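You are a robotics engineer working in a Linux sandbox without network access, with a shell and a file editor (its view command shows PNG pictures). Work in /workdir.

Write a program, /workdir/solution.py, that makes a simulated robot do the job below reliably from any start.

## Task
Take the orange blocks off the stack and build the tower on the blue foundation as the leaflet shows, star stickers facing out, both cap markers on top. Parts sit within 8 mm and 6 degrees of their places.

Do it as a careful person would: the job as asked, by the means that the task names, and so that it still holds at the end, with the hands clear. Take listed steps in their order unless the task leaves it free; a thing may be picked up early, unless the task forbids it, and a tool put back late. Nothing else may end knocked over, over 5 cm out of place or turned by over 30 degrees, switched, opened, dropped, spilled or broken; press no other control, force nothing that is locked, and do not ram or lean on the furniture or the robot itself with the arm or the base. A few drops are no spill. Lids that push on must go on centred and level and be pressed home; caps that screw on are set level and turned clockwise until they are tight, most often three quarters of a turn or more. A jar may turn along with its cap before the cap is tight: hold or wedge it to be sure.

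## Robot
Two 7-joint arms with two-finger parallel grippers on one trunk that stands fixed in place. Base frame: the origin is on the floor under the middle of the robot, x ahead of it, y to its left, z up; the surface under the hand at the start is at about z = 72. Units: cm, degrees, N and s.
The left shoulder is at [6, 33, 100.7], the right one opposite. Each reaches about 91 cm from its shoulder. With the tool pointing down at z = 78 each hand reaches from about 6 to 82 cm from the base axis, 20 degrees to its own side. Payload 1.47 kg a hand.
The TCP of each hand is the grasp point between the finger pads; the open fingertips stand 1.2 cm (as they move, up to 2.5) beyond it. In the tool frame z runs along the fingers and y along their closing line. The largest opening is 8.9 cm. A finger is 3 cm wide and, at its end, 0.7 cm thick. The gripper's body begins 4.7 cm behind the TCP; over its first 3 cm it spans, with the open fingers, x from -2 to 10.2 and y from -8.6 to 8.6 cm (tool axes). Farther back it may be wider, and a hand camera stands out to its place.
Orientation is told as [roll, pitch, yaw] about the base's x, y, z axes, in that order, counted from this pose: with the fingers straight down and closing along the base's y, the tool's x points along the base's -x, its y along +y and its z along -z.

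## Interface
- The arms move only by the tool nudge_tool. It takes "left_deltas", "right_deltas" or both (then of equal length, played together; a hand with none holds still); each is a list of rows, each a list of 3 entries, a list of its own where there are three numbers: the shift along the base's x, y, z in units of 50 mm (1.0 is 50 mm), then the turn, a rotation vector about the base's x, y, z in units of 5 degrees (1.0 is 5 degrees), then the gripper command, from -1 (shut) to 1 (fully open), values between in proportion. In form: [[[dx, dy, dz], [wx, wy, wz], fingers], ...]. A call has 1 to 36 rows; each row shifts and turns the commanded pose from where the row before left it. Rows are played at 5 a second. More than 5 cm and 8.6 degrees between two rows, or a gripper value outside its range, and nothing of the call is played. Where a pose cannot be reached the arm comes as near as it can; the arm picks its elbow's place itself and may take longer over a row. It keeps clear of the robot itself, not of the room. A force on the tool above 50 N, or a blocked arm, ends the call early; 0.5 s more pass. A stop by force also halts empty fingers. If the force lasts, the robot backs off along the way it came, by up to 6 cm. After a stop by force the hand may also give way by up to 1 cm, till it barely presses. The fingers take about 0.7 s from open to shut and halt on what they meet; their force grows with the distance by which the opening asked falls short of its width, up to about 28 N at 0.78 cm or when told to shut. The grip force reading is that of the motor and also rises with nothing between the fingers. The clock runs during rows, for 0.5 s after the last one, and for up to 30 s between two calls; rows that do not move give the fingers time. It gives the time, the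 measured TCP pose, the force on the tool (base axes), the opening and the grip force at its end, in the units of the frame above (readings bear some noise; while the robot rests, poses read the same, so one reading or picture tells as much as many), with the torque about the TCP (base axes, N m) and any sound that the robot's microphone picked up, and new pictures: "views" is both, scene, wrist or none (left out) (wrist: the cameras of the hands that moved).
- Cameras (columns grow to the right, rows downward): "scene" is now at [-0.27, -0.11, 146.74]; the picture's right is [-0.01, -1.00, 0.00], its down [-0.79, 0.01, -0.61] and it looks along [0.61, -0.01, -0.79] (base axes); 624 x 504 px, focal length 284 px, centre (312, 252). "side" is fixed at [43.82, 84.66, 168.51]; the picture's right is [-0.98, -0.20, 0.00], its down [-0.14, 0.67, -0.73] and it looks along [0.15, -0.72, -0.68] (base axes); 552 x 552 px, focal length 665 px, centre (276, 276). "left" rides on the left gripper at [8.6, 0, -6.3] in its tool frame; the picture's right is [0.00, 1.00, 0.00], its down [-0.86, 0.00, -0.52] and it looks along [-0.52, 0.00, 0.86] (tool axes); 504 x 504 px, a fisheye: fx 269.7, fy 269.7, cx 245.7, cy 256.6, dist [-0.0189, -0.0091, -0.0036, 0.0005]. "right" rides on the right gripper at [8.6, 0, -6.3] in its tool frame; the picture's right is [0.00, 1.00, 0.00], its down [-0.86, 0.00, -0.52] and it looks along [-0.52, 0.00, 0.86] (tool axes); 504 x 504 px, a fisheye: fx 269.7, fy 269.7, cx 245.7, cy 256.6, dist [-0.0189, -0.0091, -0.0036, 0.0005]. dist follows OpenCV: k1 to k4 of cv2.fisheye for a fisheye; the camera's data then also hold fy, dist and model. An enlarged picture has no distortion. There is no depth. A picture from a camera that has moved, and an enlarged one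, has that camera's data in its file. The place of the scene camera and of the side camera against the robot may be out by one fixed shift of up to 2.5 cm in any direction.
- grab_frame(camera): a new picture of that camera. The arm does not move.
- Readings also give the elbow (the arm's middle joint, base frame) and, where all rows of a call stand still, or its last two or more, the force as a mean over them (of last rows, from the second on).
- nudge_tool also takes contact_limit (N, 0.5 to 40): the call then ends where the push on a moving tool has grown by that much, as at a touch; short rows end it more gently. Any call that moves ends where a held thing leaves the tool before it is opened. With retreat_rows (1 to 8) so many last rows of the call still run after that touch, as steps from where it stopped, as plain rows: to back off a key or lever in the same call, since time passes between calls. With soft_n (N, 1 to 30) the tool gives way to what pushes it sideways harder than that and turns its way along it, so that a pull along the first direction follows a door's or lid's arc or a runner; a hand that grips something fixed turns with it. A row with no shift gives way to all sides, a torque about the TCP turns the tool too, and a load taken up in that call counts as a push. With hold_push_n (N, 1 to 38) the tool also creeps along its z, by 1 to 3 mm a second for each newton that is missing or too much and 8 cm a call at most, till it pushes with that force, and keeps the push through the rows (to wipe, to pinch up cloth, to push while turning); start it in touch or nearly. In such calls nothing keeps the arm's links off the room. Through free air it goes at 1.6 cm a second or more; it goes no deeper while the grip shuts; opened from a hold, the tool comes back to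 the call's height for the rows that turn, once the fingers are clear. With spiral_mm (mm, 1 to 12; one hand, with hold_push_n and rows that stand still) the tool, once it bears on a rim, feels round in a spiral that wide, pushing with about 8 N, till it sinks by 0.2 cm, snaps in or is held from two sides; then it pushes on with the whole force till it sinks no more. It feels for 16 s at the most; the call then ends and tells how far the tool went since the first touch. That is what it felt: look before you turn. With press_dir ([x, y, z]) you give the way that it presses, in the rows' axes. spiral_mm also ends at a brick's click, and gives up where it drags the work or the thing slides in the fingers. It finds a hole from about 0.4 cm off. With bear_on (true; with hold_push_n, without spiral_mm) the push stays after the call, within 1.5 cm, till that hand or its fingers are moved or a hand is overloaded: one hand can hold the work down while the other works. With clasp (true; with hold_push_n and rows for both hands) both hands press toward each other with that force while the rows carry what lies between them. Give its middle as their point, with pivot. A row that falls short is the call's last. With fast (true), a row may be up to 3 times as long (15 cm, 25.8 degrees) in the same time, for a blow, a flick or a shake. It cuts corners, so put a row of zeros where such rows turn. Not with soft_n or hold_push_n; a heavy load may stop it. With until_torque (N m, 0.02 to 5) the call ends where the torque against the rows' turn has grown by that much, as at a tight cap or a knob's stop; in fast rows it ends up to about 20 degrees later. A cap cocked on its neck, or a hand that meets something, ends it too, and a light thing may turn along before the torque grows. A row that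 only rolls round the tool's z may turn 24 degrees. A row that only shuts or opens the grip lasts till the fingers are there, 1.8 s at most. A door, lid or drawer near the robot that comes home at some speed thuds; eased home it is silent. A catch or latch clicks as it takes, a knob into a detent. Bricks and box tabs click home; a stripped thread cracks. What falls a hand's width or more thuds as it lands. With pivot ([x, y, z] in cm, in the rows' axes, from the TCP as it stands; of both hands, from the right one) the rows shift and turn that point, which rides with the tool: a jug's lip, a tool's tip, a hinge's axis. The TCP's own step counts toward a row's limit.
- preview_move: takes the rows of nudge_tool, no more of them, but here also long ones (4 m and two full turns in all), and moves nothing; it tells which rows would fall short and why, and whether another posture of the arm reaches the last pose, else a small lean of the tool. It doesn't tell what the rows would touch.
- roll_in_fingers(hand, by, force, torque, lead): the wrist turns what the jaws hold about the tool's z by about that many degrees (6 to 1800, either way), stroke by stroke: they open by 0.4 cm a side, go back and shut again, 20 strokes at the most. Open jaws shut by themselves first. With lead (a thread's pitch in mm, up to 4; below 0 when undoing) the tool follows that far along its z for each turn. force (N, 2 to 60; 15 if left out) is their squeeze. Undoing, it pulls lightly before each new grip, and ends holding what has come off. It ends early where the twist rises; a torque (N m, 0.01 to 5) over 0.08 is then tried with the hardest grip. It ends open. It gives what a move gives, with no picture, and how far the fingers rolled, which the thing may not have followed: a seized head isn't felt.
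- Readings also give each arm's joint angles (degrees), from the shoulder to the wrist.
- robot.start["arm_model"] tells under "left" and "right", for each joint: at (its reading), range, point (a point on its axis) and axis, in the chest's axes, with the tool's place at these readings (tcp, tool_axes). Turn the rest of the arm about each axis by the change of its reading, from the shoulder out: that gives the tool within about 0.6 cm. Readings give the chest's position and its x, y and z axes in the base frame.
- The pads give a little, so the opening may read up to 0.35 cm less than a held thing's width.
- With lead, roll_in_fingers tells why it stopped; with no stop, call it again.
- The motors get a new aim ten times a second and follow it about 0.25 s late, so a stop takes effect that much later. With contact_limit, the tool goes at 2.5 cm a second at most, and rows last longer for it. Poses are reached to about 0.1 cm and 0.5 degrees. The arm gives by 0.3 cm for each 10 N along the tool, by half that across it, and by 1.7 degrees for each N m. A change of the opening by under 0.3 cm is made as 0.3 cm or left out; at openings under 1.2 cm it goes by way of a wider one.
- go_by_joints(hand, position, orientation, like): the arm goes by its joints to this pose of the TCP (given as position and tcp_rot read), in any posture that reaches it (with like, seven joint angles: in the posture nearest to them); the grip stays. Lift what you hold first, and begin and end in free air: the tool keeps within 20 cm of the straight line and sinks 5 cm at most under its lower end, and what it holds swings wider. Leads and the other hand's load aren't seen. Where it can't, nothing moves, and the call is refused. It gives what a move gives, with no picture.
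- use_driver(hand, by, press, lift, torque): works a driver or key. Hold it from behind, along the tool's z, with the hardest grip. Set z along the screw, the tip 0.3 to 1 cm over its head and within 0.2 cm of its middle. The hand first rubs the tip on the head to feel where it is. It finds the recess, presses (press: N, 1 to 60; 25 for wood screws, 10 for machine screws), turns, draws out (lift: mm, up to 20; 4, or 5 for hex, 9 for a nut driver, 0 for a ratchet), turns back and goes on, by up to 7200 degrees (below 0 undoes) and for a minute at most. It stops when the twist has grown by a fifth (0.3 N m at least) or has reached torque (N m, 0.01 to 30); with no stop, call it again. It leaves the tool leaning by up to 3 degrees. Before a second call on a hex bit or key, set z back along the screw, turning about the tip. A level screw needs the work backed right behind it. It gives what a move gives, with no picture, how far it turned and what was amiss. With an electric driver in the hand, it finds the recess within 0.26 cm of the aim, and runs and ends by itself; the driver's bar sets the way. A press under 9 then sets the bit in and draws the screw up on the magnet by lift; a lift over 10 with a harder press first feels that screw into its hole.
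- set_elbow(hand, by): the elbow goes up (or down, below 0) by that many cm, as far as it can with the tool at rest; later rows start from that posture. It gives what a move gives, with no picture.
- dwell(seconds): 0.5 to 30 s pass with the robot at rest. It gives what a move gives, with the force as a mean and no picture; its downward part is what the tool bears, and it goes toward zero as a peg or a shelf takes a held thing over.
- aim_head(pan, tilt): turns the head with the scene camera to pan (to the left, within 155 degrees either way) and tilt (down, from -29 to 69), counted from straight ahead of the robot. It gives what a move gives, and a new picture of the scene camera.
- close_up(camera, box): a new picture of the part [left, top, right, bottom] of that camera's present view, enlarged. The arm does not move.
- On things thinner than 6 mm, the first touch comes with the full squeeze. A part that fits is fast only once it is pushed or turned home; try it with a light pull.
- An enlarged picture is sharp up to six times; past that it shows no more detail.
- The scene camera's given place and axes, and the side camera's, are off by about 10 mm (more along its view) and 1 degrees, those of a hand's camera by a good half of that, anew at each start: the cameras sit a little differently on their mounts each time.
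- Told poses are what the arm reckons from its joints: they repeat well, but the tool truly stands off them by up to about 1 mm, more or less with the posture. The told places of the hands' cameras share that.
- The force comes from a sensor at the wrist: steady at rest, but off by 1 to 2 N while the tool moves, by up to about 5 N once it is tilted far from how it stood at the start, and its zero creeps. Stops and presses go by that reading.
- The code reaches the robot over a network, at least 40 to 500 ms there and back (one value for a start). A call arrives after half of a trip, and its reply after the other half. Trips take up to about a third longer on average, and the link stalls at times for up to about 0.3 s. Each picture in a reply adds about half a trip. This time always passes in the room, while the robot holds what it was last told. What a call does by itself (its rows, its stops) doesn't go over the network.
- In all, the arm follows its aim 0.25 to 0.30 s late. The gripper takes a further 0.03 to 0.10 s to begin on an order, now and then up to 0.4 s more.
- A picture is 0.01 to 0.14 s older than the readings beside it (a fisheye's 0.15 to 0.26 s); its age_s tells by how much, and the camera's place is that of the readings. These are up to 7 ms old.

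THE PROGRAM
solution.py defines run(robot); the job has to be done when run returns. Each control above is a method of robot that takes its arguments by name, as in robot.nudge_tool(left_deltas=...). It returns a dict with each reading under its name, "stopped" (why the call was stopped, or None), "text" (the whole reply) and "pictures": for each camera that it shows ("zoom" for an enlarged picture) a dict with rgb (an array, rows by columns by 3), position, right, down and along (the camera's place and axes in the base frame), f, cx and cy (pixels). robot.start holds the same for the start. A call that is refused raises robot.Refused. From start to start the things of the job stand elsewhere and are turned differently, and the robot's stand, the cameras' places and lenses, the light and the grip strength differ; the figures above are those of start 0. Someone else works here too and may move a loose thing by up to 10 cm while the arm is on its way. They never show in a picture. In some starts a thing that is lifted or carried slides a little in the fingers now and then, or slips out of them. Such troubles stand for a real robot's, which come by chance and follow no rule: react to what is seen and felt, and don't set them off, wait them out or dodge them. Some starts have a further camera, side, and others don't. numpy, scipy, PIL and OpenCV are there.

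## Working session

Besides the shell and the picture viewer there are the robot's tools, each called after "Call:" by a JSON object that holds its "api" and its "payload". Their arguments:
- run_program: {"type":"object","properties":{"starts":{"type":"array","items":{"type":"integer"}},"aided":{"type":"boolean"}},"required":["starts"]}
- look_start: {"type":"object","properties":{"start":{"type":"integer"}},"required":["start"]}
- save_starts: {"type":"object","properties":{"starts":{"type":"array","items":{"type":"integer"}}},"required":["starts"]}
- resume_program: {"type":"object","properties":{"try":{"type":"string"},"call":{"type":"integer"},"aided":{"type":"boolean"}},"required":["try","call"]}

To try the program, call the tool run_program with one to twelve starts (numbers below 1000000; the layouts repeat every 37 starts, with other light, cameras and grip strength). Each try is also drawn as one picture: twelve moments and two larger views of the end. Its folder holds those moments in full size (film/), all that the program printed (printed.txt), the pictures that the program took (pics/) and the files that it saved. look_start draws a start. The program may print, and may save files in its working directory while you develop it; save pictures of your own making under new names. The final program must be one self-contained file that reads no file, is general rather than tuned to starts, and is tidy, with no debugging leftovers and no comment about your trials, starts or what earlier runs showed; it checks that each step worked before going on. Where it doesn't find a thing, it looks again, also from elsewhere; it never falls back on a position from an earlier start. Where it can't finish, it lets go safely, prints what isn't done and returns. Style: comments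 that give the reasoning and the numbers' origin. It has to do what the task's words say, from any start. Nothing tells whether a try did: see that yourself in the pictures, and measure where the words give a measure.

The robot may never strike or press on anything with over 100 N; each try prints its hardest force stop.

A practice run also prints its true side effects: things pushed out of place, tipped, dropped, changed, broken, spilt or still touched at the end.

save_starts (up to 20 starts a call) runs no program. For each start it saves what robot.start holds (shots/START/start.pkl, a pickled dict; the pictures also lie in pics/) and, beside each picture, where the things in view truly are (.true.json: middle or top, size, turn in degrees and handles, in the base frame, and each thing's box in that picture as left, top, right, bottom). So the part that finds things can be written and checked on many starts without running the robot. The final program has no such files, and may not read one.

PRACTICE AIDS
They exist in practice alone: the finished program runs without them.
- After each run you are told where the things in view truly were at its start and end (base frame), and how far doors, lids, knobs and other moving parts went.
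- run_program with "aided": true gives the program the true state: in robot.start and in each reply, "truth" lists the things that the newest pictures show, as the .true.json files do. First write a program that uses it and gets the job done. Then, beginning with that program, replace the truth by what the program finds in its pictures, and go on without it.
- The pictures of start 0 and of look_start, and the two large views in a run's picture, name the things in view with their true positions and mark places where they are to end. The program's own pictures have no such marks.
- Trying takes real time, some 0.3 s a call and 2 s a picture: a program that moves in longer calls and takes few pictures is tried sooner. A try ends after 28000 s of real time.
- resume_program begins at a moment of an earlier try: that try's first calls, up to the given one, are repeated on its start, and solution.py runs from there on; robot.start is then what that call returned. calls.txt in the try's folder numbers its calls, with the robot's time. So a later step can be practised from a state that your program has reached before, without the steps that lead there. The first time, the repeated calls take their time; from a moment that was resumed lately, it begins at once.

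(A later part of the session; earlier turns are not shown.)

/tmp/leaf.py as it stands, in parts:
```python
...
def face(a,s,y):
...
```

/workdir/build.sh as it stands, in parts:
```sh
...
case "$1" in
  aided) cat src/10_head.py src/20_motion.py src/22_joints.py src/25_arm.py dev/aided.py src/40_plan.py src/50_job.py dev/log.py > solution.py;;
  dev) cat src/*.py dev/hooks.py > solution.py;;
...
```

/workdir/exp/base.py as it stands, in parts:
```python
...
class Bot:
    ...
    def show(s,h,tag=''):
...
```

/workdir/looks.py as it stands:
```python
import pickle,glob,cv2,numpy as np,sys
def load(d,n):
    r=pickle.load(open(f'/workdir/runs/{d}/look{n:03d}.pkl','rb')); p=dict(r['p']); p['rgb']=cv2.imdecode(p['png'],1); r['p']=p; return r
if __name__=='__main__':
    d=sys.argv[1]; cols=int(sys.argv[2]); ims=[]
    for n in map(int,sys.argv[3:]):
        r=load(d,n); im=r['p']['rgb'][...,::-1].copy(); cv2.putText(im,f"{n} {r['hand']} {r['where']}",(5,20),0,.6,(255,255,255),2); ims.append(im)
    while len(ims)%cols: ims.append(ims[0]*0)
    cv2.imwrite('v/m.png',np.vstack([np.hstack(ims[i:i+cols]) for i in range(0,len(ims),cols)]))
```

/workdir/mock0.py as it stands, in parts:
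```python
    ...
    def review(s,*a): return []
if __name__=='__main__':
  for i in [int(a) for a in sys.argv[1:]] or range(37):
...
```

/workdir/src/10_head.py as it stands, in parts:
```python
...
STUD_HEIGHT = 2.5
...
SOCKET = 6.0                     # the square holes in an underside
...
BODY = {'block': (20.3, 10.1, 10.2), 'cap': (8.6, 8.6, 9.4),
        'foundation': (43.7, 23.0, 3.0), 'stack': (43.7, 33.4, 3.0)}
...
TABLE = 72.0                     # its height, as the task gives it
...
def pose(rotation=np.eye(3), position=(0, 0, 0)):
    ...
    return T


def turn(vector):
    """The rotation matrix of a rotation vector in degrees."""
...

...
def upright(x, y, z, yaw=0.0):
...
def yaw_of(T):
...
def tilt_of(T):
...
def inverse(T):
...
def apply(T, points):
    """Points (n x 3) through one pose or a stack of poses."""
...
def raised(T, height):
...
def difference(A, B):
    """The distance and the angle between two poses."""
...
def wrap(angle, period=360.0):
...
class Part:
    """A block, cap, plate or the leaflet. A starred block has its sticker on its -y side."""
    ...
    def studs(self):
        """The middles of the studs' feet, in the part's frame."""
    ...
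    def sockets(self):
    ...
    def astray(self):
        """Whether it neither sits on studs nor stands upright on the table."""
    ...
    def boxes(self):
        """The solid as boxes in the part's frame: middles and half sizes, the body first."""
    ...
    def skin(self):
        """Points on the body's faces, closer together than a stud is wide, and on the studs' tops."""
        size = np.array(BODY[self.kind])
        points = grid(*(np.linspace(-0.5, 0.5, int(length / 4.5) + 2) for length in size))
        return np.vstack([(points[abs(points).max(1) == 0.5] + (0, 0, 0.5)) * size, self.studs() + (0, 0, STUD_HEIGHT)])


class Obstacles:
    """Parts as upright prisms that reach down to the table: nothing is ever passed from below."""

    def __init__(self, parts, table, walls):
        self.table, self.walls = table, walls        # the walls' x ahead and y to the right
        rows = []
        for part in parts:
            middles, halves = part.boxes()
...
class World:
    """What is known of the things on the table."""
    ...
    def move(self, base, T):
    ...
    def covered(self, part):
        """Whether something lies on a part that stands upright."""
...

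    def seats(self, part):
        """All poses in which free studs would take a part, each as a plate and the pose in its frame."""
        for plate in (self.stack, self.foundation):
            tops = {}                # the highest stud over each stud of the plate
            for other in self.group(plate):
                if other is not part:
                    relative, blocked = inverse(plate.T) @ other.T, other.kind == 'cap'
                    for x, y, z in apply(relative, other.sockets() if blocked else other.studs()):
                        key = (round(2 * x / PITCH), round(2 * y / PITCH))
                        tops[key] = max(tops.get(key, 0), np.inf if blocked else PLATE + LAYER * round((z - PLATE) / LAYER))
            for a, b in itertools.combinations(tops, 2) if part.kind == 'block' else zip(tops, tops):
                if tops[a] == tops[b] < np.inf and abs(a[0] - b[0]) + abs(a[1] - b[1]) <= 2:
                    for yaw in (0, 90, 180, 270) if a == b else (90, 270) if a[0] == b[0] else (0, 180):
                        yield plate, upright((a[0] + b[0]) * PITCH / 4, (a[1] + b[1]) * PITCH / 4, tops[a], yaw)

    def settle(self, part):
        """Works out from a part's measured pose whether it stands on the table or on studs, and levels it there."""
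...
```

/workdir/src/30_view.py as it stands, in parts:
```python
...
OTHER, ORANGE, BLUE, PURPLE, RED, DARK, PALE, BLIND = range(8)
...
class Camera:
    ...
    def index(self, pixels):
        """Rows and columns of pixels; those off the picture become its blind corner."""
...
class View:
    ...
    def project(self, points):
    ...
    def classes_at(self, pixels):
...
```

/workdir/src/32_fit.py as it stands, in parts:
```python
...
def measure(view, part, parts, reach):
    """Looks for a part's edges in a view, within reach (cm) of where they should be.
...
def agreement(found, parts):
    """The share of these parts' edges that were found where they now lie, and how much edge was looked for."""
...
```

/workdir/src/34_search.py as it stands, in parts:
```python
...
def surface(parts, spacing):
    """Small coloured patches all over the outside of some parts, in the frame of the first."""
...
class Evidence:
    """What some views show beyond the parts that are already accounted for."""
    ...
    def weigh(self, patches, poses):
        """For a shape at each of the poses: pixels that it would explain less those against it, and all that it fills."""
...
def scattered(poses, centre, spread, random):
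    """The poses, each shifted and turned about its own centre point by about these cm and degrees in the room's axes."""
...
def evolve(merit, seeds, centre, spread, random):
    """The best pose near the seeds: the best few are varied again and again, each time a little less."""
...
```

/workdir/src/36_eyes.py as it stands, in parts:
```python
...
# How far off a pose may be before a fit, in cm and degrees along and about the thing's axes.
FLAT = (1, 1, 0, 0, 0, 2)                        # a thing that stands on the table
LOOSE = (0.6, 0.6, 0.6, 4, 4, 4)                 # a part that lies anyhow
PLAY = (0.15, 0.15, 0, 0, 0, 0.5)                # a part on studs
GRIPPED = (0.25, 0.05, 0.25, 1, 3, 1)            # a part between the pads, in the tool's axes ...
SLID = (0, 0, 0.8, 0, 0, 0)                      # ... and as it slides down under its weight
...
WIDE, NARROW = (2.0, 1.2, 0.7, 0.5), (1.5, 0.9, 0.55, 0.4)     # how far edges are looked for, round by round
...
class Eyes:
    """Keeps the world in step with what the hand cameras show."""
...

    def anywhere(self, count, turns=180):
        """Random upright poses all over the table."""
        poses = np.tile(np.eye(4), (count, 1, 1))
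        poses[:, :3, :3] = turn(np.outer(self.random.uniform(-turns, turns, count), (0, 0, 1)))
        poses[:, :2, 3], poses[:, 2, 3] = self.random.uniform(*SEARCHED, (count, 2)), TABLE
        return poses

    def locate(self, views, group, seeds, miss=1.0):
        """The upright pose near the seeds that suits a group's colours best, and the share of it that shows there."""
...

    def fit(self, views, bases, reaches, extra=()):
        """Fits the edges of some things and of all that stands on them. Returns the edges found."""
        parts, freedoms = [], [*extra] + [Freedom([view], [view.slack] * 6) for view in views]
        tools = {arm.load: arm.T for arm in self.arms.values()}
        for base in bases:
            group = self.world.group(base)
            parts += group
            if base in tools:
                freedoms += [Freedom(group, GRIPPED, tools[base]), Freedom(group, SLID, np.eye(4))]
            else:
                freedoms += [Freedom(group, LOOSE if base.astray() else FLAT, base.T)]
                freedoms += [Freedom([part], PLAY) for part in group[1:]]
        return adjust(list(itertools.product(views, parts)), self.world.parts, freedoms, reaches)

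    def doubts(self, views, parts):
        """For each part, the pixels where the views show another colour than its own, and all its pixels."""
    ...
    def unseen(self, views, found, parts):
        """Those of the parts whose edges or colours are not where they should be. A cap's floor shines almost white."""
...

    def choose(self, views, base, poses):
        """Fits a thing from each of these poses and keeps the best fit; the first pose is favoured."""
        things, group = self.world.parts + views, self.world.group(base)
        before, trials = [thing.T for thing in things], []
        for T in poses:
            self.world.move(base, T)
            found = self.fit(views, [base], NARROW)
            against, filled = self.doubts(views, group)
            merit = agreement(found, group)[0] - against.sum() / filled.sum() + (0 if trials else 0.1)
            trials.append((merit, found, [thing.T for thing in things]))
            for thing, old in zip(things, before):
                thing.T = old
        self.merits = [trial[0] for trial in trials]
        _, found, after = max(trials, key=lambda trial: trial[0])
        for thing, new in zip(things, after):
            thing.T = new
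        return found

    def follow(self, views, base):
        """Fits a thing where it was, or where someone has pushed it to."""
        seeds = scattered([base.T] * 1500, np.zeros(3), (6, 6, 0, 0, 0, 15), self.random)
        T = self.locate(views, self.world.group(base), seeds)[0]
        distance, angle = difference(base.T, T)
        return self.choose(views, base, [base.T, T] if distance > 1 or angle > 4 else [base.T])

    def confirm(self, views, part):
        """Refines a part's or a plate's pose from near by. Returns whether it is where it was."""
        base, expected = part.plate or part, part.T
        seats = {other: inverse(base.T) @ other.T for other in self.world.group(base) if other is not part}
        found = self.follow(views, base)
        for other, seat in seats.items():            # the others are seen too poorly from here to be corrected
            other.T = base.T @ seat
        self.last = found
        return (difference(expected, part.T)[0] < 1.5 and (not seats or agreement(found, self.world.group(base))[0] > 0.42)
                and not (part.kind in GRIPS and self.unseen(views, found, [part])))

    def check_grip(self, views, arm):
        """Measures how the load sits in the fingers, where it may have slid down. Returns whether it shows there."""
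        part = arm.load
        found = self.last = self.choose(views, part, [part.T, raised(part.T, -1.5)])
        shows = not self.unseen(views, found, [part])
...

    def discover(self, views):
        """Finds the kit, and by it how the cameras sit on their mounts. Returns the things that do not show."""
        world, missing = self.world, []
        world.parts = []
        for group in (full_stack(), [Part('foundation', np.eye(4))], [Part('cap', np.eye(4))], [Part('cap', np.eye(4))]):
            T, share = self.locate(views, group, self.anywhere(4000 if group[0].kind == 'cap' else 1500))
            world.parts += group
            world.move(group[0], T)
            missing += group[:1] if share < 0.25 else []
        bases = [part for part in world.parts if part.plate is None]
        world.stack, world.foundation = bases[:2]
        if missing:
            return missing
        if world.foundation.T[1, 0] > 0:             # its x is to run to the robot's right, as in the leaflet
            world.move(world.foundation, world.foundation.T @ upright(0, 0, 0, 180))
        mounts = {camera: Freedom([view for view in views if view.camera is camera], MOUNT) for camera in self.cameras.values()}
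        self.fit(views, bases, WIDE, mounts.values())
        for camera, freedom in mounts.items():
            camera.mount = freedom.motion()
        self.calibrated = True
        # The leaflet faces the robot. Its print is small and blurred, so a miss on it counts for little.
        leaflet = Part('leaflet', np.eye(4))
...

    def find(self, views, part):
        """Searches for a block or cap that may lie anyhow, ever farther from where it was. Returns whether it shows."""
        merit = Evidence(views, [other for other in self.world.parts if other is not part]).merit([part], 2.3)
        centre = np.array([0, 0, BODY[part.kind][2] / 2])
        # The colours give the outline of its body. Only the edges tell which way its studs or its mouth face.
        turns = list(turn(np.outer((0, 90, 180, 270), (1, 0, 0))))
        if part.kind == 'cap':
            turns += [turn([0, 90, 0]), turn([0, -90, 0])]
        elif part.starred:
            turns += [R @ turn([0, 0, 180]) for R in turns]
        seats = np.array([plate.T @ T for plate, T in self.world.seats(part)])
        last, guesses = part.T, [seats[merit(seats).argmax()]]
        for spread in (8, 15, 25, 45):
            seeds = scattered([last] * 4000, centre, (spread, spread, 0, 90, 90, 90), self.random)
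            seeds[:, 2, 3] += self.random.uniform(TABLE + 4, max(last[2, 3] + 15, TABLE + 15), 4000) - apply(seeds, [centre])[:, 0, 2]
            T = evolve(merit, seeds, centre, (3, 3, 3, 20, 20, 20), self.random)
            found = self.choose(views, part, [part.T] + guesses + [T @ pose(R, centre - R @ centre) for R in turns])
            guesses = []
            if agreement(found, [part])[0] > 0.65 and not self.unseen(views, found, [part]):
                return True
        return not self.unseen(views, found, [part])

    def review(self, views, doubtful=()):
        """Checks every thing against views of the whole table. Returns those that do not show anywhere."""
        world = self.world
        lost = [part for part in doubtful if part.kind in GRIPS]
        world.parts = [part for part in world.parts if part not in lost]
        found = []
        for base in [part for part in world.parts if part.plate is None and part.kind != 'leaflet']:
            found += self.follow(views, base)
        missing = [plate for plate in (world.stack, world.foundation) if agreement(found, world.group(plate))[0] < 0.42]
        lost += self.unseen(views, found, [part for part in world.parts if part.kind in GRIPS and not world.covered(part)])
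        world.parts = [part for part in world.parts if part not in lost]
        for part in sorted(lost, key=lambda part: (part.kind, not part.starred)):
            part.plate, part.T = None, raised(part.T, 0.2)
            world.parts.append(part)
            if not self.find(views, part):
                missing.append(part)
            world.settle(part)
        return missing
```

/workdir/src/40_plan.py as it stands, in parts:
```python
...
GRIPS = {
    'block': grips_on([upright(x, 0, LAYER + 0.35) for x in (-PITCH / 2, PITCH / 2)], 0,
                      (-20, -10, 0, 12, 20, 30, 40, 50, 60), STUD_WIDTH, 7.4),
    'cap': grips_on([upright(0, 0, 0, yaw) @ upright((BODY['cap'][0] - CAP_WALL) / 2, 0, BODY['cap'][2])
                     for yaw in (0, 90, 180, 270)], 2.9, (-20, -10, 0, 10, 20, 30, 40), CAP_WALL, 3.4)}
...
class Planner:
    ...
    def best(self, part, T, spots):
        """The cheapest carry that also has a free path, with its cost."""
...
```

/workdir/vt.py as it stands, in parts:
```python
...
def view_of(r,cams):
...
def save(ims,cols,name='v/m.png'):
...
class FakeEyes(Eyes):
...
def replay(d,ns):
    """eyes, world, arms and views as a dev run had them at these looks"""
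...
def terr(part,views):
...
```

View /workdir/v/m.png

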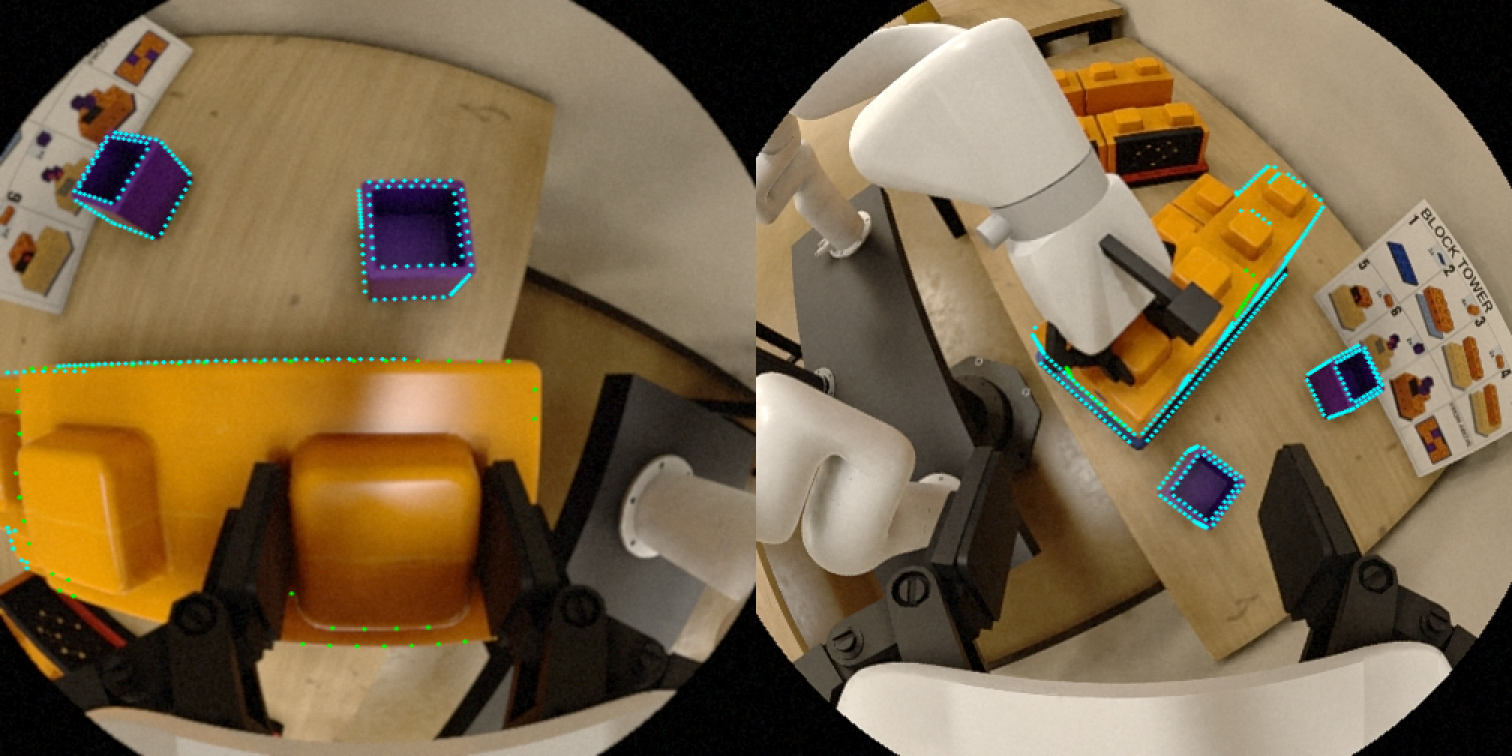

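```bash
cd /workdir && python3 - <<'EOF'
import re
p='src/10_head.py'; s=open(p).read()
s=s.replace('''        return np.vstack([(points[abs(points).max(1) == 0.5] + (0, 0, 0.5)) * size, self.studs() + (0, 0, STUD_HEIGHT)])
''','''        return np.vstack([(points[abs(points).max(1) == 0.5] + (0, 0, 0.5)) * size, self.studs() + (0, 0, STUD_HEIGHT)])

    def pierced_by(self, other):
        """How deep another part reaches into this one's body, other than into a socket or a cap's mouth."""
        points = apply(inverse(self.T) @ other.T, other.skin())
        middle, half = (box[0] for box in self.boxes())
        hollow = (abs(points[:, None, :2] - self.sockets()[:, :2]).max(2) < SOCKET / 2).any(1)
        hollow &= (points[:, 2] < 2 * STUD_HEIGHT) | (self.kind == 'cap')
        return (half - abs(points - middle)).min(1)[~hollow].max(initial=0)
''')
s=s.replace('''    def seats(self, part):''','''    def clash(self, part):
        """How deep a part lies in the table or in any other part."""
        others = [other for other in self.parts if other is not part and other.kind != 'leaflet']
        return max([TABLE - apply(part.T, part.skin())[:, 2].min()] +
                   [a.pierced_by(b) for other in others for a, b in ((part, other), (other, part))])

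    def seats(self, part):''')
open(p,'w').write(s)

p='src/36_eyes.py'; s=open(p).read()
s=s.replace('''FLAT = (1, 1, 0, 0, 0, 2)                        # a thing that stands on the table
''','''FLAT = (1, 1, 0, 0, 0, 2)                        # a thing that stands on the table ...
STILL = (0.15, 0.15, 0, 0, 0, 0.4)               # ... and has not moved since it was last measured
''')
s=s.replace("GRIPPED = (0.25, 0.05, 0.25, 1, 3, 1)            #","GRIPPED = (0.2, 0.05, 0.1, 0.3, 0.3, 0.3)        #")
s=s.replace("def fit(self, views, bases, reaches, extra=()):","def fit(self, views, bases, reaches, spread, extra=()):")
s=s.replace("LOOSE if base.astray() else FLAT, base.T)","LOOSE if base.astray() else spread, base.T)")
s=s.replace("self.fit(views, bases, WIDE, mounts.values())","self.fit(views, bases, WIDE, FLAT, mounts.values())")
a=s.index("    def choose("); b=s.index("    def discover(")
s=s[:a]+'''    def choose(self, views, base, poses):
        """Fits a thing from each of these poses and keeps the fit that explains the views best.

        An edge that is found counts for a fit and one that is missed against it, also on the other parts, which
        the thing may hide. A hundred pixels of colour weigh as much as 1 cm of edge. The first pose is favoured.
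        """
        world, group = self.world, self.world.group(base)
        others = [part for part in world.parts if part not in group]
        evidence, things = Evidence(views, others), world.parts + views
        before, trials = [thing.T for thing in things], []
        for T in poses:
            world.move(base, T)
            found = self.fit(views, [base], NARROW, FLAT if trials else STILL)
            after = [thing.T for thing in things]
            for view, old in zip(views, before[-len(views):]):
                view.T = old
            rest = [(view, part, measure(view, part, world.parts, NARROW[-1]))
                    for view in views for part in others if part.kind != 'leaflet' and len(poses) > 1]
            share, hoped = agreement(found + rest, world.parts)
            merit = (share - 0.4) * hoped + evidence.weigh(surface(group, 1.5), base.T[None])[0][0] / 100
            self.merits = [*getattr(self, 'merits', [])[:len(trials)], ((share - 0.4) * hoped, merit - (share - 0.4) * hoped, world.clash(base), base.T)]
            merit += len(views) * (2 * (not trials) - 10 * max(world.clash(base) - 0.8, 0))
            trials.append((merit, found, after))
            for thing, old in zip(things, before):
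                thing.T = old
        _, found, after = max(trials, key=lambda trial: trial[0])
        for thing, new in zip(things, after):
            thing.T = new
        return found

    def follow(self, views, base):
        """Fits a thing where it was, or where someone has pushed it to, which is at most 10 cm away."""
        seeds = scattered([base.T] * 1500, np.zeros(3), (6, 6, 0, 0, 0, 15), self.random)
        T = self.locate(views, self.world.group(base), seeds)[0]
        distance, angle = difference(base.T, T)
        if base.kind == 'cap':       # a quarter turn leaves it the same
            T = upright(*T[:3, 3], yaw_of(base.T) + wrap(yaw_of(T) - yaw_of(base.T), 90))
        return self.choose(views, base, [base.T, T] if distance < 13 and (distance > 1 or angle > 4) else [base.T])

    def shows(self, views, found, base):
        """Whether a plate and what stands on it show where they are held to be. Much of them may be hidden."""
        group = self.world.group(base)
        against, filled = self.doubts(views, group)
        self.debug = against.sum() / filled.sum()
        return agreement(found, group)[0] > 0.3 and against.sum() < 0.15 * filled.sum()

    def confirm(self, views, part):
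        """Measures a part's or a plate's pose from near by. Returns whether it shows."""
        base = part.plate or part
        seats = {other: inverse(base.T) @ other.T for other in self.world.group(base)[1:] if other is not part}
        found = self.last = self.follow(views, base)
        shows = (base.kind in GRIPS or self.shows(views, found, base)) and not (part.kind in GRIPS and self.unseen(views, found, [part]))
        for other, seat in seats.items():            # the others are seen too poorly from here to be corrected
            other.T = base.T @ seat
        return shows

    def check_grip(self, views, arm):
        """Measures how the load sits in the fingers, where it may have slid down. Returns whether it shows there."""
        part = arm.load
        found = self.last = self.choose(views, part, [part.T, raised(part.T, -1.5)])
        shows = not self.unseen(views, found, [part])
        arm.held = inverse(arm.T) @ part.T if shows else arm.held
        return shows

'''+s[b:]
a=s.index("    def find(")
s=s[:a]+'''    def find(self, views, part):
        """Searches for a block or cap that may lie anyhow, ever farther from where it was. Returns whether it shows."""
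        merit = Evidence(views, [other for other in self.world.parts if other is not part]).merit([part], 2.3)
        centre = np.array([0, 0, BODY[part.kind][2] / 2])
        # The colours give the outline of its body. Only the edges tell which way its studs or its mouth face.
        turns = list(turn(np.outer((0, 90, 180, 270), (1, 0, 0))))
        if part.kind == 'cap':
            turns += [turn([0, 90, 0]), turn([0, -90, 0])]
        elif part.starred:
            turns += [R @ turn([0, 0, 180]) for R in turns]
        seats = np.array([plate.T @ T for plate, T in self.world.seats(part)])
        last, guesses = part.T, list(seats[np.argsort(-merit(seats))[:4]])
        for spread in (8, 15, 25, 45):
            seeds = scattered([last] * 4000, centre, (spread, spread, 0, 90, 90, 90), self.random)
            seeds[:, 2, 3] += self.random.uniform(TABLE + 4, max(last[2, 3] + 15, TABLE + 15), 4000) - apply(seeds, [centre])[:, 0, 2]
            T = evolve(merit, seeds, centre, (3, 3, 3, 20, 20, 20), self.random)
            found = self.choose(views, part, [part.T] + guesses + [T @ pose(R, centre - R @ centre) for R in turns])
            guesses = []
            if agreement(found, [part])[0] > 0.65 and not self.unseen(views, found, [part]):
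                return True
        return not self.unseen(views, found, [part]) and self.world.clash(part) < 1.5

    def recover(self, views, lost):
        """Puts parts back into the world where the views show them. Returns those that do not show."""
        world, missing = self.world, []
        world.parts = [part for part in world.parts if part not in lost]
        for part in sorted(lost, key=lambda part: (part.kind, not part.starred)):
            last = part.T
            part.plate, part.T = None, raised(last, 0.2)
            world.parts.append(part)
            if self.find(views, part):
                world.settle(part)
            else:
                part.T = last
                missing.append(world.parts.pop())
        return missing

    def review(self, views, doubtful=()):
        """Checks every thing against views of the whole table. Returns those that do not show anywhere."""
        world = self.world
        lost = [part for part in doubtful if part.kind in GRIPS]
        world.parts = [part for part in world.parts if part not in lost]
        bases = [part for part in world.parts if part.plate is None and part.kind != 'leaflet']
        for base in bases:
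            self.follow(views, base)
        # A dropped part is looked for first, as it may hide others; what it has knocked over comes after.
        missing = self.recover(views, lost)
        found = self.fit(views, [part for part in world.parts if part.plate is None and part.kind != 'leaflet'], NARROW[2:], STILL)
        missing += [plate for plate in (world.stack, world.foundation) if not self.shows(views, found, plate)]
        return missing + self.recover(views, self.unseen(
            views, found, [part for part in world.parts if part.kind in GRIPS and not world.covered(part)]))
'''
open(p,'w').write(s)
EOF
cat > t23.py <<'EOF'
"""replay reviews of dev runs: RUN firstlook"""
from vt import *
def lost_of(d,n,w):
    # the part that the last carry was about: nearest to the last 'next' line's start or the one in the air
    c=[q for q in w.parts if q.kind in GRIPS and q.plate is None and (q.T[2,3]>72.5)]
    return c
_c=Eyes.choose
def c2(s,views,base,poses):
    r=_c(s,views,base,poses)
    if len(poses)>2 and os.environ.get('V'): print('    ',base.kind,' | '.join(f'{e:.0f} {c:.0f} {k:.1f} t{tilt_of(T):.0f}' for e,c,k,T in [(m[0]-s.merits[0][0],m[1],m[2],m[3]) for m in s.merits]))
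    return r
Eyes.choose=c2
if __name__=='__main__':
  for a in sys.argv[1:]:
    d,n,*k=a.split(':'); n=int(n); E,w,views=replay(d,range(n,n+10))
    for x in E.arms.values(): x.load=None
    lost=lost_of(d,n,w)+[w.parts[int(i)] for i in k]; t0=time.time()
    m=E.review(views,lost); print(a,'lost',len(lost),'missing',[q.kind for q in m],f'{time.time()-t0:.0f}s','debug',round(E.debug,3))
    for q in w.parts:
        if q.kind in GRIPS:
            e=terr(q,views)
            if q in lost or np.linalg.norm(e[:3])>.5 or abs(e[4]-e[5])>3: print('   ',q.kind,q.T[:3,3],e,q.plate and q.plate.kind)
EOF
export OMP_NUM_THREADS=1; (V=1 python3 t23.py 016_start79:57 016_start77:108:-1 > v/a.txt 2>&1 &) ; V=1 python3 t23.py 016_start84:45 016_start84:15; sleep 5; cat v/a.txt
```

```text
     block 0 -9 0.0 t0 | 162 64 0.1 t1 | 159 65 0.0 t0 | -40 -10 0.2 t1 | -38 -10 0.2 t1 | 163 65 0.0 t1 | 134 53 2.5 t91 | 175 52 2.4 t179 | 139 53 2.5 t92
016_start84:45 lost 1 missing [] 19s debug 0.045
    block [62.91 24.5  85.2 ] [-0.29  0.    0.05 -0.11  0.    0.  ] stack
     block 0 -58 0.0 t3 | 133 -22 0.3 t1 | 134 -23 0.3 t1 | 105 -90 0.2 t1 | 104 -90 0.2 t1 | 599 355 0.0 t18 | 504 309 0.0 t90 | 570 334 0.8 t162 | 488 311 0.0 t90
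016_start84:15 lost 1 missing [] 19s debug 0.036
    block [ 58.82 -30.4   75.18] [-0.14 -0.07  0.13 -0.24 17.77 18.  ] None
     block 0 -83 0.0 t1 | 247 80 0.0 t1 | 248 80 0.0 t1 | 118 -6 0.1 t1 | 116 -6 0.1 t1 | 249 80 0.0 t1 | 202 65 2.3 t89 | 228 67 2.3 t180 | 202 63 2.2 t90
016_start79:57 lost 1 missing [] 19s debug 0.024
    block [70.38 37.53 75.  ] [-0.52 -0.07  0.05 -0.42  0.    0.  ] stack
    block [70.81 37.65 85.2 ] [-0.19  0.15  0.05 -0.56  0.    0.  ] stack
     block 0 60 0.1 t0 | -435 -6 0.2 t1 | -433 -6 0.4 t1 | -444 -11 0.1 t2 | -444 -11 0.1 t2 | -194 0 7.5 t98 | -193 0 7.5 t62 | -192 -0 7.6 t83 | -194 0 7.5 t118
016_start77:108:-1 lost 1 missing [] 21s debug 0.043
    block [49.08 -9.51 85.2 ] [ 0.08 -0.01  0.05  0.66  0.    0.  ] foundation
```

```bash
cd /workdir && python3 - <<'EOF'
p='src/10_head.py'; s=open(p).read()
a=s.index("    def clash(self, part):"); b=s.index("    def seats(")
s=s[:a]+'''    def clash(self, part, sink=0.0):
        """How deep a part lies in the table or in any other part, once it has sunk by so much."""
        probe = Part(part.kind, raised(part.T, -sink))
        others = [other for other in self.parts if other is not part and other.kind != 'leaflet']
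        return max([TABLE - apply(probe.T, probe.skin())[:, 2].min()] +
                   [a.pierced_by(b) for other in others for a, b in ((probe, other), (other, probe))])

    def unlikely(self, part):
        """By how many cm a part lies in something or floats over it, beyond what a fit may be off."""
        return max(self.clash(part) - 0.8, 0) + max(1.2 - self.clash(part, 2.0), 0)

'''+s[b:]
open(p,'w').write(s)
p='src/36_eyes.py'; s=open(p).read()
s=s.replace("merit += len(views) * (2 * (not trials) - 10 * max(world.clash(base) - 0.8, 0))","merit += len(views) * (2 * (not trials) - (0 if base in self.loads() else 10 * world.unlikely(base)))")
s=s.replace("world.clash(base), base.T)]","world.unlikely(base), base.T)]")
s=s.replace("and self.world.clash(part) < 1.5","and self.world.unlikely(part) < 0.7")
s=s.replace('''        tools = {arm.load: arm.T for arm in self.arms.values()}
''','''        tools = self.loads()
''')
s=s.replace('''    def anywhere(self''','''    def loads(self):
        return {arm.load: arm.T for arm in self.arms.values()}

    def anywhere(self''')
open(p,'w').write(s)
p='t23.py'; s=open(p).read()
s=s.replace("+[w.parts[int(i)] for i in k]","+[min(w.parts,key=lambda q:np.linalg.norm(q.T[:2,3]-np.array(i.split(','),float))) for i in k]")
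open(p,'w').write(s)
EOF
cat t13.py t14b.py | head -70
```

```text
"""review() on the recorded look-rounds"""
from vt import *
def rounds(d):
    N=len(glob.glob(f'runs/{d}/look*.pkl')); R=[load(d,n) for n in range(1,N+1)]; out=[]
    for k,g in itertools.groupby(enumerate(R,1),key=lambda x:x[1]['where']=='look_round'):
        if k: out.append(list(g))
    return out,R
def tdesc(t): return t['centre'],t['yaw'],t['tilt']
def centre(p): return apply(p.T,[(0,0,{'block':6.35,'cap':4.7}[p.kind])])[0]
def report(w,recs,tol=.45):
    T={(t['name'],tuple(t['centre'])):t for r in recs for t in r['truth']}.values()
    for p in w.parts:
        if p.kind in GRIPS:
            t=min((t for t in T if KIND[t['name']]==p.kind),key=lambda t:np.linalg.norm(centre(p)-t['centre'])); e=centre(p)-t['centre']
            if np.linalg.norm(e)>tol or t['tilt']>2 or p.astray(): print('    ',p.kind,p.starred,'err',e,'tilt %.0f'%tilt_of(p.T),'true',tdesc(t),p.plate and p.plate.kind)
if __name__=='__main__':
  for d in sys.argv[1:]:
    G,R=rounds(d); E=FakeEyes(); t=time.time(); m=E.discover([view_of(r,E.cameras) for n,r in G[0]]); print(d,'discover',[p.kind for p in m],'%.0fs'%(time.time()-t)); report(E.world,[r for n,r in G[0]],.6)
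    leaf=E.world.parts[-1]
    for g in G[1:]:
        recs=[r for n,r in g]; w=E.world=World()
        for k,T,s in recs[0]['parts']:
            q=Part(k,T.copy(),s); w.parts.append(q)
            if k in('foundation','stack'): setattr(w,k,q)
        for p in w.parts:
            if p.kind in GRIPS: w.settle(p)
        doubtful=[w.parts[recs[0]['focus']]] if g is not G[-1] or 'gave up' in open(f'runs/{d}/out.txt').read() else []
        for db in ([doubtful,[]] if doubtful else [[]]):
            keep=[(p,dict(vars(p))) for p in w.parts]; E.merits=[]
            t=time.time(); m=E.review([view_of(r,E.cameras) for r in recs],db); print('  review',g[0][0],len(db),[p.kind for p in m],'%.0fs'%(time.time()-t),np.array(E.merits)); report(w,recs)
            for p,v in keep: vars(p).update(v)
from t14 import *
for d in sys.argv[1:]:
    for E,views in worlds(d):
        w=E.world; out=[]
        for part in [p for p in w.parts if p.kind in GRIPS and not w.covered(p)][1::2]:
            keep=[(p,dict(vars(p))) for p in w.parts+views]; T0=part.T; c0=centre(part); t=time.time()
            part.plate=None; part.T=shifted(part.T@upright(0,0,0,rnd.normal()*20),(*rnd.normal(size=2)*8,6)); ok=E.find(views,part); w.settle(part)
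            e=np.linalg.norm(centre(part)-c0); a=np.degrees(np.arccos(min(1,T0[:3,2]@part.T[:3,2]))); m=sorted(E.merits)
            out.append(f"{part.kind[0]}{'*'*part.starred}{'' if ok else '?'} {e:.1f}/{a:.0f} ({m[-1]:.2f} {m[-2]:.2f}) {time.time()-t:.0f}s;"+(' FLIP' if part.starred and T0[:3,1]@part.T[:3,1]<0 else ''))
            for p,v in keep: vars(p).update(v)
        print(d,*out,flush=True)
```

```bash
cd /workdir && export OMP_NUM_THREADS=1; cat > t13.py <<'EOF'
"""review() on the recorded look-rounds of the aided runs 013/015"""
from t23 import *
def rounds(d):
    N=len(glob.glob(f'runs/{d}/look*.pkl')); R=[load(d,n) for n in range(1,N+1)]; out=[]
    for k,g in itertools.groupby(enumerate(R,1),key=lambda x:x[1]['where']=='look_round'):
        if k: out.append(list(g))
    return out,R
def report(w,views,tol=.5):
    for p in w.parts:
        if p.kind in GRIPS:
            e=terr(p,views)
            if np.linalg.norm(e[:3])>tol or e[5]>2 or p.astray(): print('    ',p.kind,p.starred,'err',e,p.plate and p.plate.kind)
if __name__=='__main__':
  for d in sys.argv[1:]:
    G,R=rounds(d); E=FakeEyes(); t=time.time(); views=[view_of(r,E.cameras) for n,r in G[0]]; m=E.discover(views); print(d,'discover',[p.kind for p in m],'%.0fs'%(time.time()-t)); report(E.world,views,.6)
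    for g in G[1:]:
        recs=[r for n,r in g]; w=E.world=World()
        for k,T,s in recs[0]['parts']:
            q=Part(k,T.copy(),s); w.parts.append(q)
            if k in('foundation','stack'): setattr(w,k,q)
        for p in w.parts:
            if p.kind in GRIPS: w.settle(p)
        doubtful=[w.parts[recs[0]['focus']]] if g is not G[-1] or 'gave up' in open(f'runs/{d}/out.txt').read() else []
        views=[view_of(r,E.cameras) for r in recs]
        t=time.time(); m=E.review(views,doubtful); print('  review',g[0][0],len(doubtful),[p.kind for p in m],'%.0fs'%(time.time()-t),round(E.debug,3)); report(w,views)
EOF
(V=1 python3 t13.py 015_start68 013_start13 015_start41 > v/a.txt 2>&1 &) ; V=1 python3 t23.py 016_start77:108:51,-52;  V=1 python3 t13.py 015_start50 013_start1; sleep 20; cat v/a.txt
```

```text
     cap 0 51 0.0 t0 | -272 -102 0.0 t3 | -274 -102 0.0 t3 | -275 -102 0.0 t3 | -272 -102 0.0 t3 | -11 54 0.2 t9 | -56 50 0.0 t85 | -36 54 0.3 t170 | -57 51 0.0 t99 | -47 50 0.0 t89 | -63 50 0.0 t96
016_start77:108:51,-52 lost 1 missing [] 18s debug 0.043
    cap [ 51.35 -51.91  72.  ] [ 0.05 -0.11  0.    0.37  0.    0.  ] None
015_start50 discover [] 24s
     block 0 85 0.0 t0 | 0 86 0.0 t0 | 1 86 0.0 t0 | -155 43 0.0 t0 | -154 43 0.0 t0 | -63 81 0.6 t90 | -44 83 0.0 t4 | -50 71 0.8 t91 | -73 70 0.7 t176
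  review 24 1 [] 19s 0.053
  review 78 0 [] 8s 0.091
013_start1 discover [] 20s
     cap 0 42 0.0 t1 | -186 -48 0.0 t0 | -187 -48 0.0 t0 | -187 -48 0.0 t0 | -187 -48 0.0 t0 | 1 41 0.0 t1 | -60 39 0.0 t85 | -22 42 0.0 t179 | -61 40 0.0 t94 | -50 39 0.0 t93 | -56 39 0.0 t88
  review 50 1 [] 14s 0.043
```

```bash
cd /workdir && sleep 30; cat v/a.txt; cut -c1-150 runs/016_start84/out.txt | grep -v "BIG on stack\|foundation \[" | tail -62 | head -50
```

```text
015_start68 discover [] 23s
     block 0 -45 0.0 t1 | 22 -9 0.0 t1 | 30 -12 0.0 t0 | 21 -15 0.0 t1 | 14 -21 0.0 t3 | 486 317 0.0 t176 | 311 -261 0.0 t95 | 435 183 0.0 t6 | 463 273 0.3 t86 | 516 219 0.0 t175 | 426 273 0.0 t95 | 411 268 0.0 t4 | 323 -259 0.3 t85
  review 44 1 [] 20s 0.03
     block True err [  0.02   0.1    0.15  -0.04 175.82 176.  ] None
013_start13 discover [] 20s
     block 0 38 0.0 t2 | -4 38 0.0 t1 | -2 39 0.0 t1 | -45 -5 0.0 t2 | -45 -5 0.0 t2 | 121 82 0.0 t18 | 94 63 0.0 t72 | 123 67 0.0 t162 | 78 65 0.0 t106
  review 18 1 [] 15s 0.087
     block False err [-0.17 -0.01  0.06 -0.36 17.82 18.  ] None
015_start41 discover [] 24s
     cap 0 -22 0.0 t0 | -167 -119 0.0 t2 | -166 -119 0.0 t2 | -169 -119 0.0 t2 | -167 -119 0.0 t2 | 144 40 0.0 t1 | 131 40 0.0 t88 | 128 40 0.0 t179 | 135 40 0.0 t92 | 84 37 0.0 t88 | 77 37 0.0 t91
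  review 52 1 [] 18s 0.062
  review 70 0 [] 9s 0.092
      touch 0.9 above goal; stopped in row 13 (right hand): the force on the tool change
   [288] confirm block ok err -0.11 -0.06 0.05 yaw 0.7 tilt 0/0 0.89/115 grp 0.84 0.9s
t=1987 call 773 next: right block [42.8 34.2 75. ] lean 20 w 5.3 tip 0 -> step 3, block 1 1.7s
   [290] confirm block ok err 0.05 -0.04 0.05 yaw 0.2 tilt 0/0 0.94/87 grp 0.89 1.2s
   [292] confirm foundation ok err 0.03 -0.04 -0.05 yaw -0.5 tilt 0/0 0.26/108 grp 0.65 1.1s
   [292] grip ok err 0.04 -0.05 0.22 yaw 0.4 tilt 0/0 0.83/69 grp 0.83 gap 5.28 0.6s
      touch 0.98 above goal; stopped in row 16 (right hand): the force on the tool change
   [294] confirm block ok err 0.10 -0.10 0.05 yaw 0.2 tilt 0/0 0.91/82 grp 0.65 1.2s
t=2025 call 790 next: left block [63.2 35.  75. ] lean 40 w 5.3 tip 0 -> step 4, block 1 2.9s
   [296] confirm block ok err -0.14 -0.04 0.05 yaw -0.2 tilt 0/0 0.93/93 grp 0.86 1.3s
   [298] confirm foundation ok err -0.27 -0.03 -0.05 yaw -0.5 tilt 0/0 0.42/39 grp 0.66 1.1s
   [298] grip ok err -0.14 -0.12 -0.06 yaw -0.0 tilt 0/0 0.90/44 grp 0.90 gap 5.24 0.6s
      touch 0.66 above goal; stopped in row 15 (left hand): the force on the tool changed
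   [300] confirm block ok err -0.14 -0.08 0.05 yaw -0.6 tilt 0/0 0.88/48 grp 0.73 1.2s
t=2073 call 809 next: left block [62.9 19.4 80.9] lean 30 w 5.3 tip 0.0 -> ('rest', array([63.5, 24.4, 75. ]), 0) 1.3s
   [302] confirm block ok err -0.23 1.18 -1.23 yaw 0.5 tilt 91/0 BIG 0.72/67 grp 0.72 1.0s
Looking again, as the grip on a block failed.
   [312] review, missing [] 18.9s
t=2136 call 842 next: right block [63.2 24.4 75. ] lean 40 w 5.3 tip 0 -> step 4, block 2 0.3s
   [314] confirm block ok err 0.14 -0.01 0.05 yaw -0.4 tilt 0/0 0.92/110 grp 0.85 0.8s
   [316] confirm foundation ok err -0.08 -0.07 -0.05 yaw -0.5 tilt 0/0 0.33/67 grp 0.79 1.1s
   [316] grip ok err -0.08 -0.06 0.21 yaw 0.3 tilt 1/1 0.81/65 grp 0.81 gap 5.09 0.6s
      touch 0.93 above goal; stopped in row 17 (right hand): the force on the tool change
   [318] confirm block ok err -0.05 -0.07 0.05 yaw 0.7 tilt 0/0 0.97/65 grp 0.84 0.9s
t=2190 call 859 next: right block* [43.5 13.7 75. ] lean 0 w 5.3 tip 0 -> step 5, back starred block 0.8s
   [320] confirm block ok err 0.08 -0.07 0.05 yaw 0.0 tilt 0/0 0.75/105 grp 0.84 0.8s
Looking again, as a block slipped out of the right hand.
   [330] review, missing [] 20.6s
t=2251 call 891 next: right block* [43.2 13.3 75. ] lean 0 w 5.3 tip 0 -> step 5, front starred block 0.9s
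   [332] confirm block ok err 0.18 0.05 0.05 yaw -0.3 tilt 0/0 0.75/106 grp 0.81 0.9s
   [334] confirm foundation ok err -0.00 0.28 -0.05 yaw -0.5 tilt 0/0 0.29/67 grp 0.80 1.1s
   [334] grip ok err 0.11 -0.01 0.10 yaw -0.4 tilt 1/1 0.81/42 grp 0.81 gap 5.13 0.5s
      touch 0.91 above goal; stopped in row 14 (right hand): the force on the tool change
   [336] confirm block ok err 0.13 -0.03 0.05 yaw 0.4 tilt 0/0 0.87/51 grp 0.81 0.8s
t=2306 call 908 next: right block* [63.8 14.6 75. ] lean 12 w 5.3 tip 0 -> step 5, back starred block 0.3s
   [338] confirm block ok err -0.00 -0.09 0.05 yaw -0.0 tilt 0/0 0.91/124 grp 0.93 1.0s
Looking again, as a block slipped out of the right hand.
   [348] review, missing [] 20.6s
t=2361 call 939 next: right block* [63.9 13.9 75. ] lean -10 w 5.3 tip 0 -> step 5, back starred block 0.3s
   [350] confirm block ok err 0.07 -0.06 0.05 yaw -0.5 tilt 0/0 0.88/115 grp 0.86 0.7s
   [352] confirm foundation ok err 0.07 0.26 -0.05 yaw -0.5 tilt 0/0 0.27/108 grp 0.69 0.7s
   [352] grip ok err 0.16 0.13 0.12 yaw 0.2 tilt 1/0 0.88/39 grp 0.88 gap 5.28 0.4s
      touch 0.94 above goal; stopped in row 16 (right hand): the force on the tool change
   [354] confirm block ok err -0.09 0.18 0.05 yaw 0.4 tilt 0/0 0.83/67 grp 0.74 0.9s
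t=2418 call 956 next: right cap [ 65.7 -19.1  72. ] lean 0 w 0.8 tip 0 -> step 6, back cap 0.6s
   [356] confirm cap ok err -0.25 0.03 0.00 yaw 0.1 tilt 0/0 0.68/102 grp 0.68 1.1s
   [358] confirm foundation ok err 0.02 0.26 -0.05 yaw -0.5 tilt 0/0 0.22/108 grp 0.66 0.9s
   [358] grip ok err 0.20 0.07 0.38 yaw 1.0 tilt 1/0 0.52/49 grp 0.52 gap 0.8 0.5s
      touch 1.09 above goal; stopped in row 14 (right hand): the force on the tool change
   [360] confirm cap ok err 0.04 0.01 0.10 yaw 0.5 tilt 0/0 0.64/82 grp 0.68 1.4s
```

```bash
cd /workdir
cat > t24.py <<'EOF'
from vt import *
ims=[]
for s in (74,76,78,81,82,83,84,85):
    d=f'016_start{s}'; E,w,_=replay(d,(11,12)); views=[view_of(load(d,n),E.cameras) for n in range(1,11)]
    X,Y=np.meshgrid(np.arange(125,5,-.4),np.arange(95,-105,-.4),indexing='ij'); P=np.stack([X,Y,X*0+72],-1).reshape(-1,3); S=[]
    for v in views:
        px=v.project(P); c=v.rgb[v.camera.index(px)].copy(); c[v.classes_at(px)==BLIND]=np.nan; S.append(c)
    im=np.uint8(np.nan_to_num(np.nanmedian(S,0))).reshape(*X.shape,3).copy()
    for x in range(20,121,20): cv2.line(im,(0,int((125-x)/.4)),(8,int((125-x)/.4)),(0,255,0)); cv2.putText(im,str(x),(10,int((125-x)/.4)+4),0,.35,(0,255,0))
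    for y in range(-100,81,20): cv2.line(im,(int((95-y)/.4),292),(int((95-y)/.4),300),(0,255,0)); cv2.putText(im,str(y),(int((95-y)/.4)-10,288),0,.35,(0,255,0))
    for q in w.parts:
        if q.plate is None:
            m,h=(b[0] for b in q.boxes()); c=apply(q.T,m+h*np.array([[1,1,-1],[1,-1,-1],[-1,-1,-1],[-1,1,-1]]))
            cv2.polylines(im,[np.int32(np.c_[95-c[:,1],125-c[:,0]]/.4)],True,(0,255,255))
    ims.append(im)
save(ims,3)
EOF
python3 t24.py 2>/dev/null
```

```text
(no output)
```

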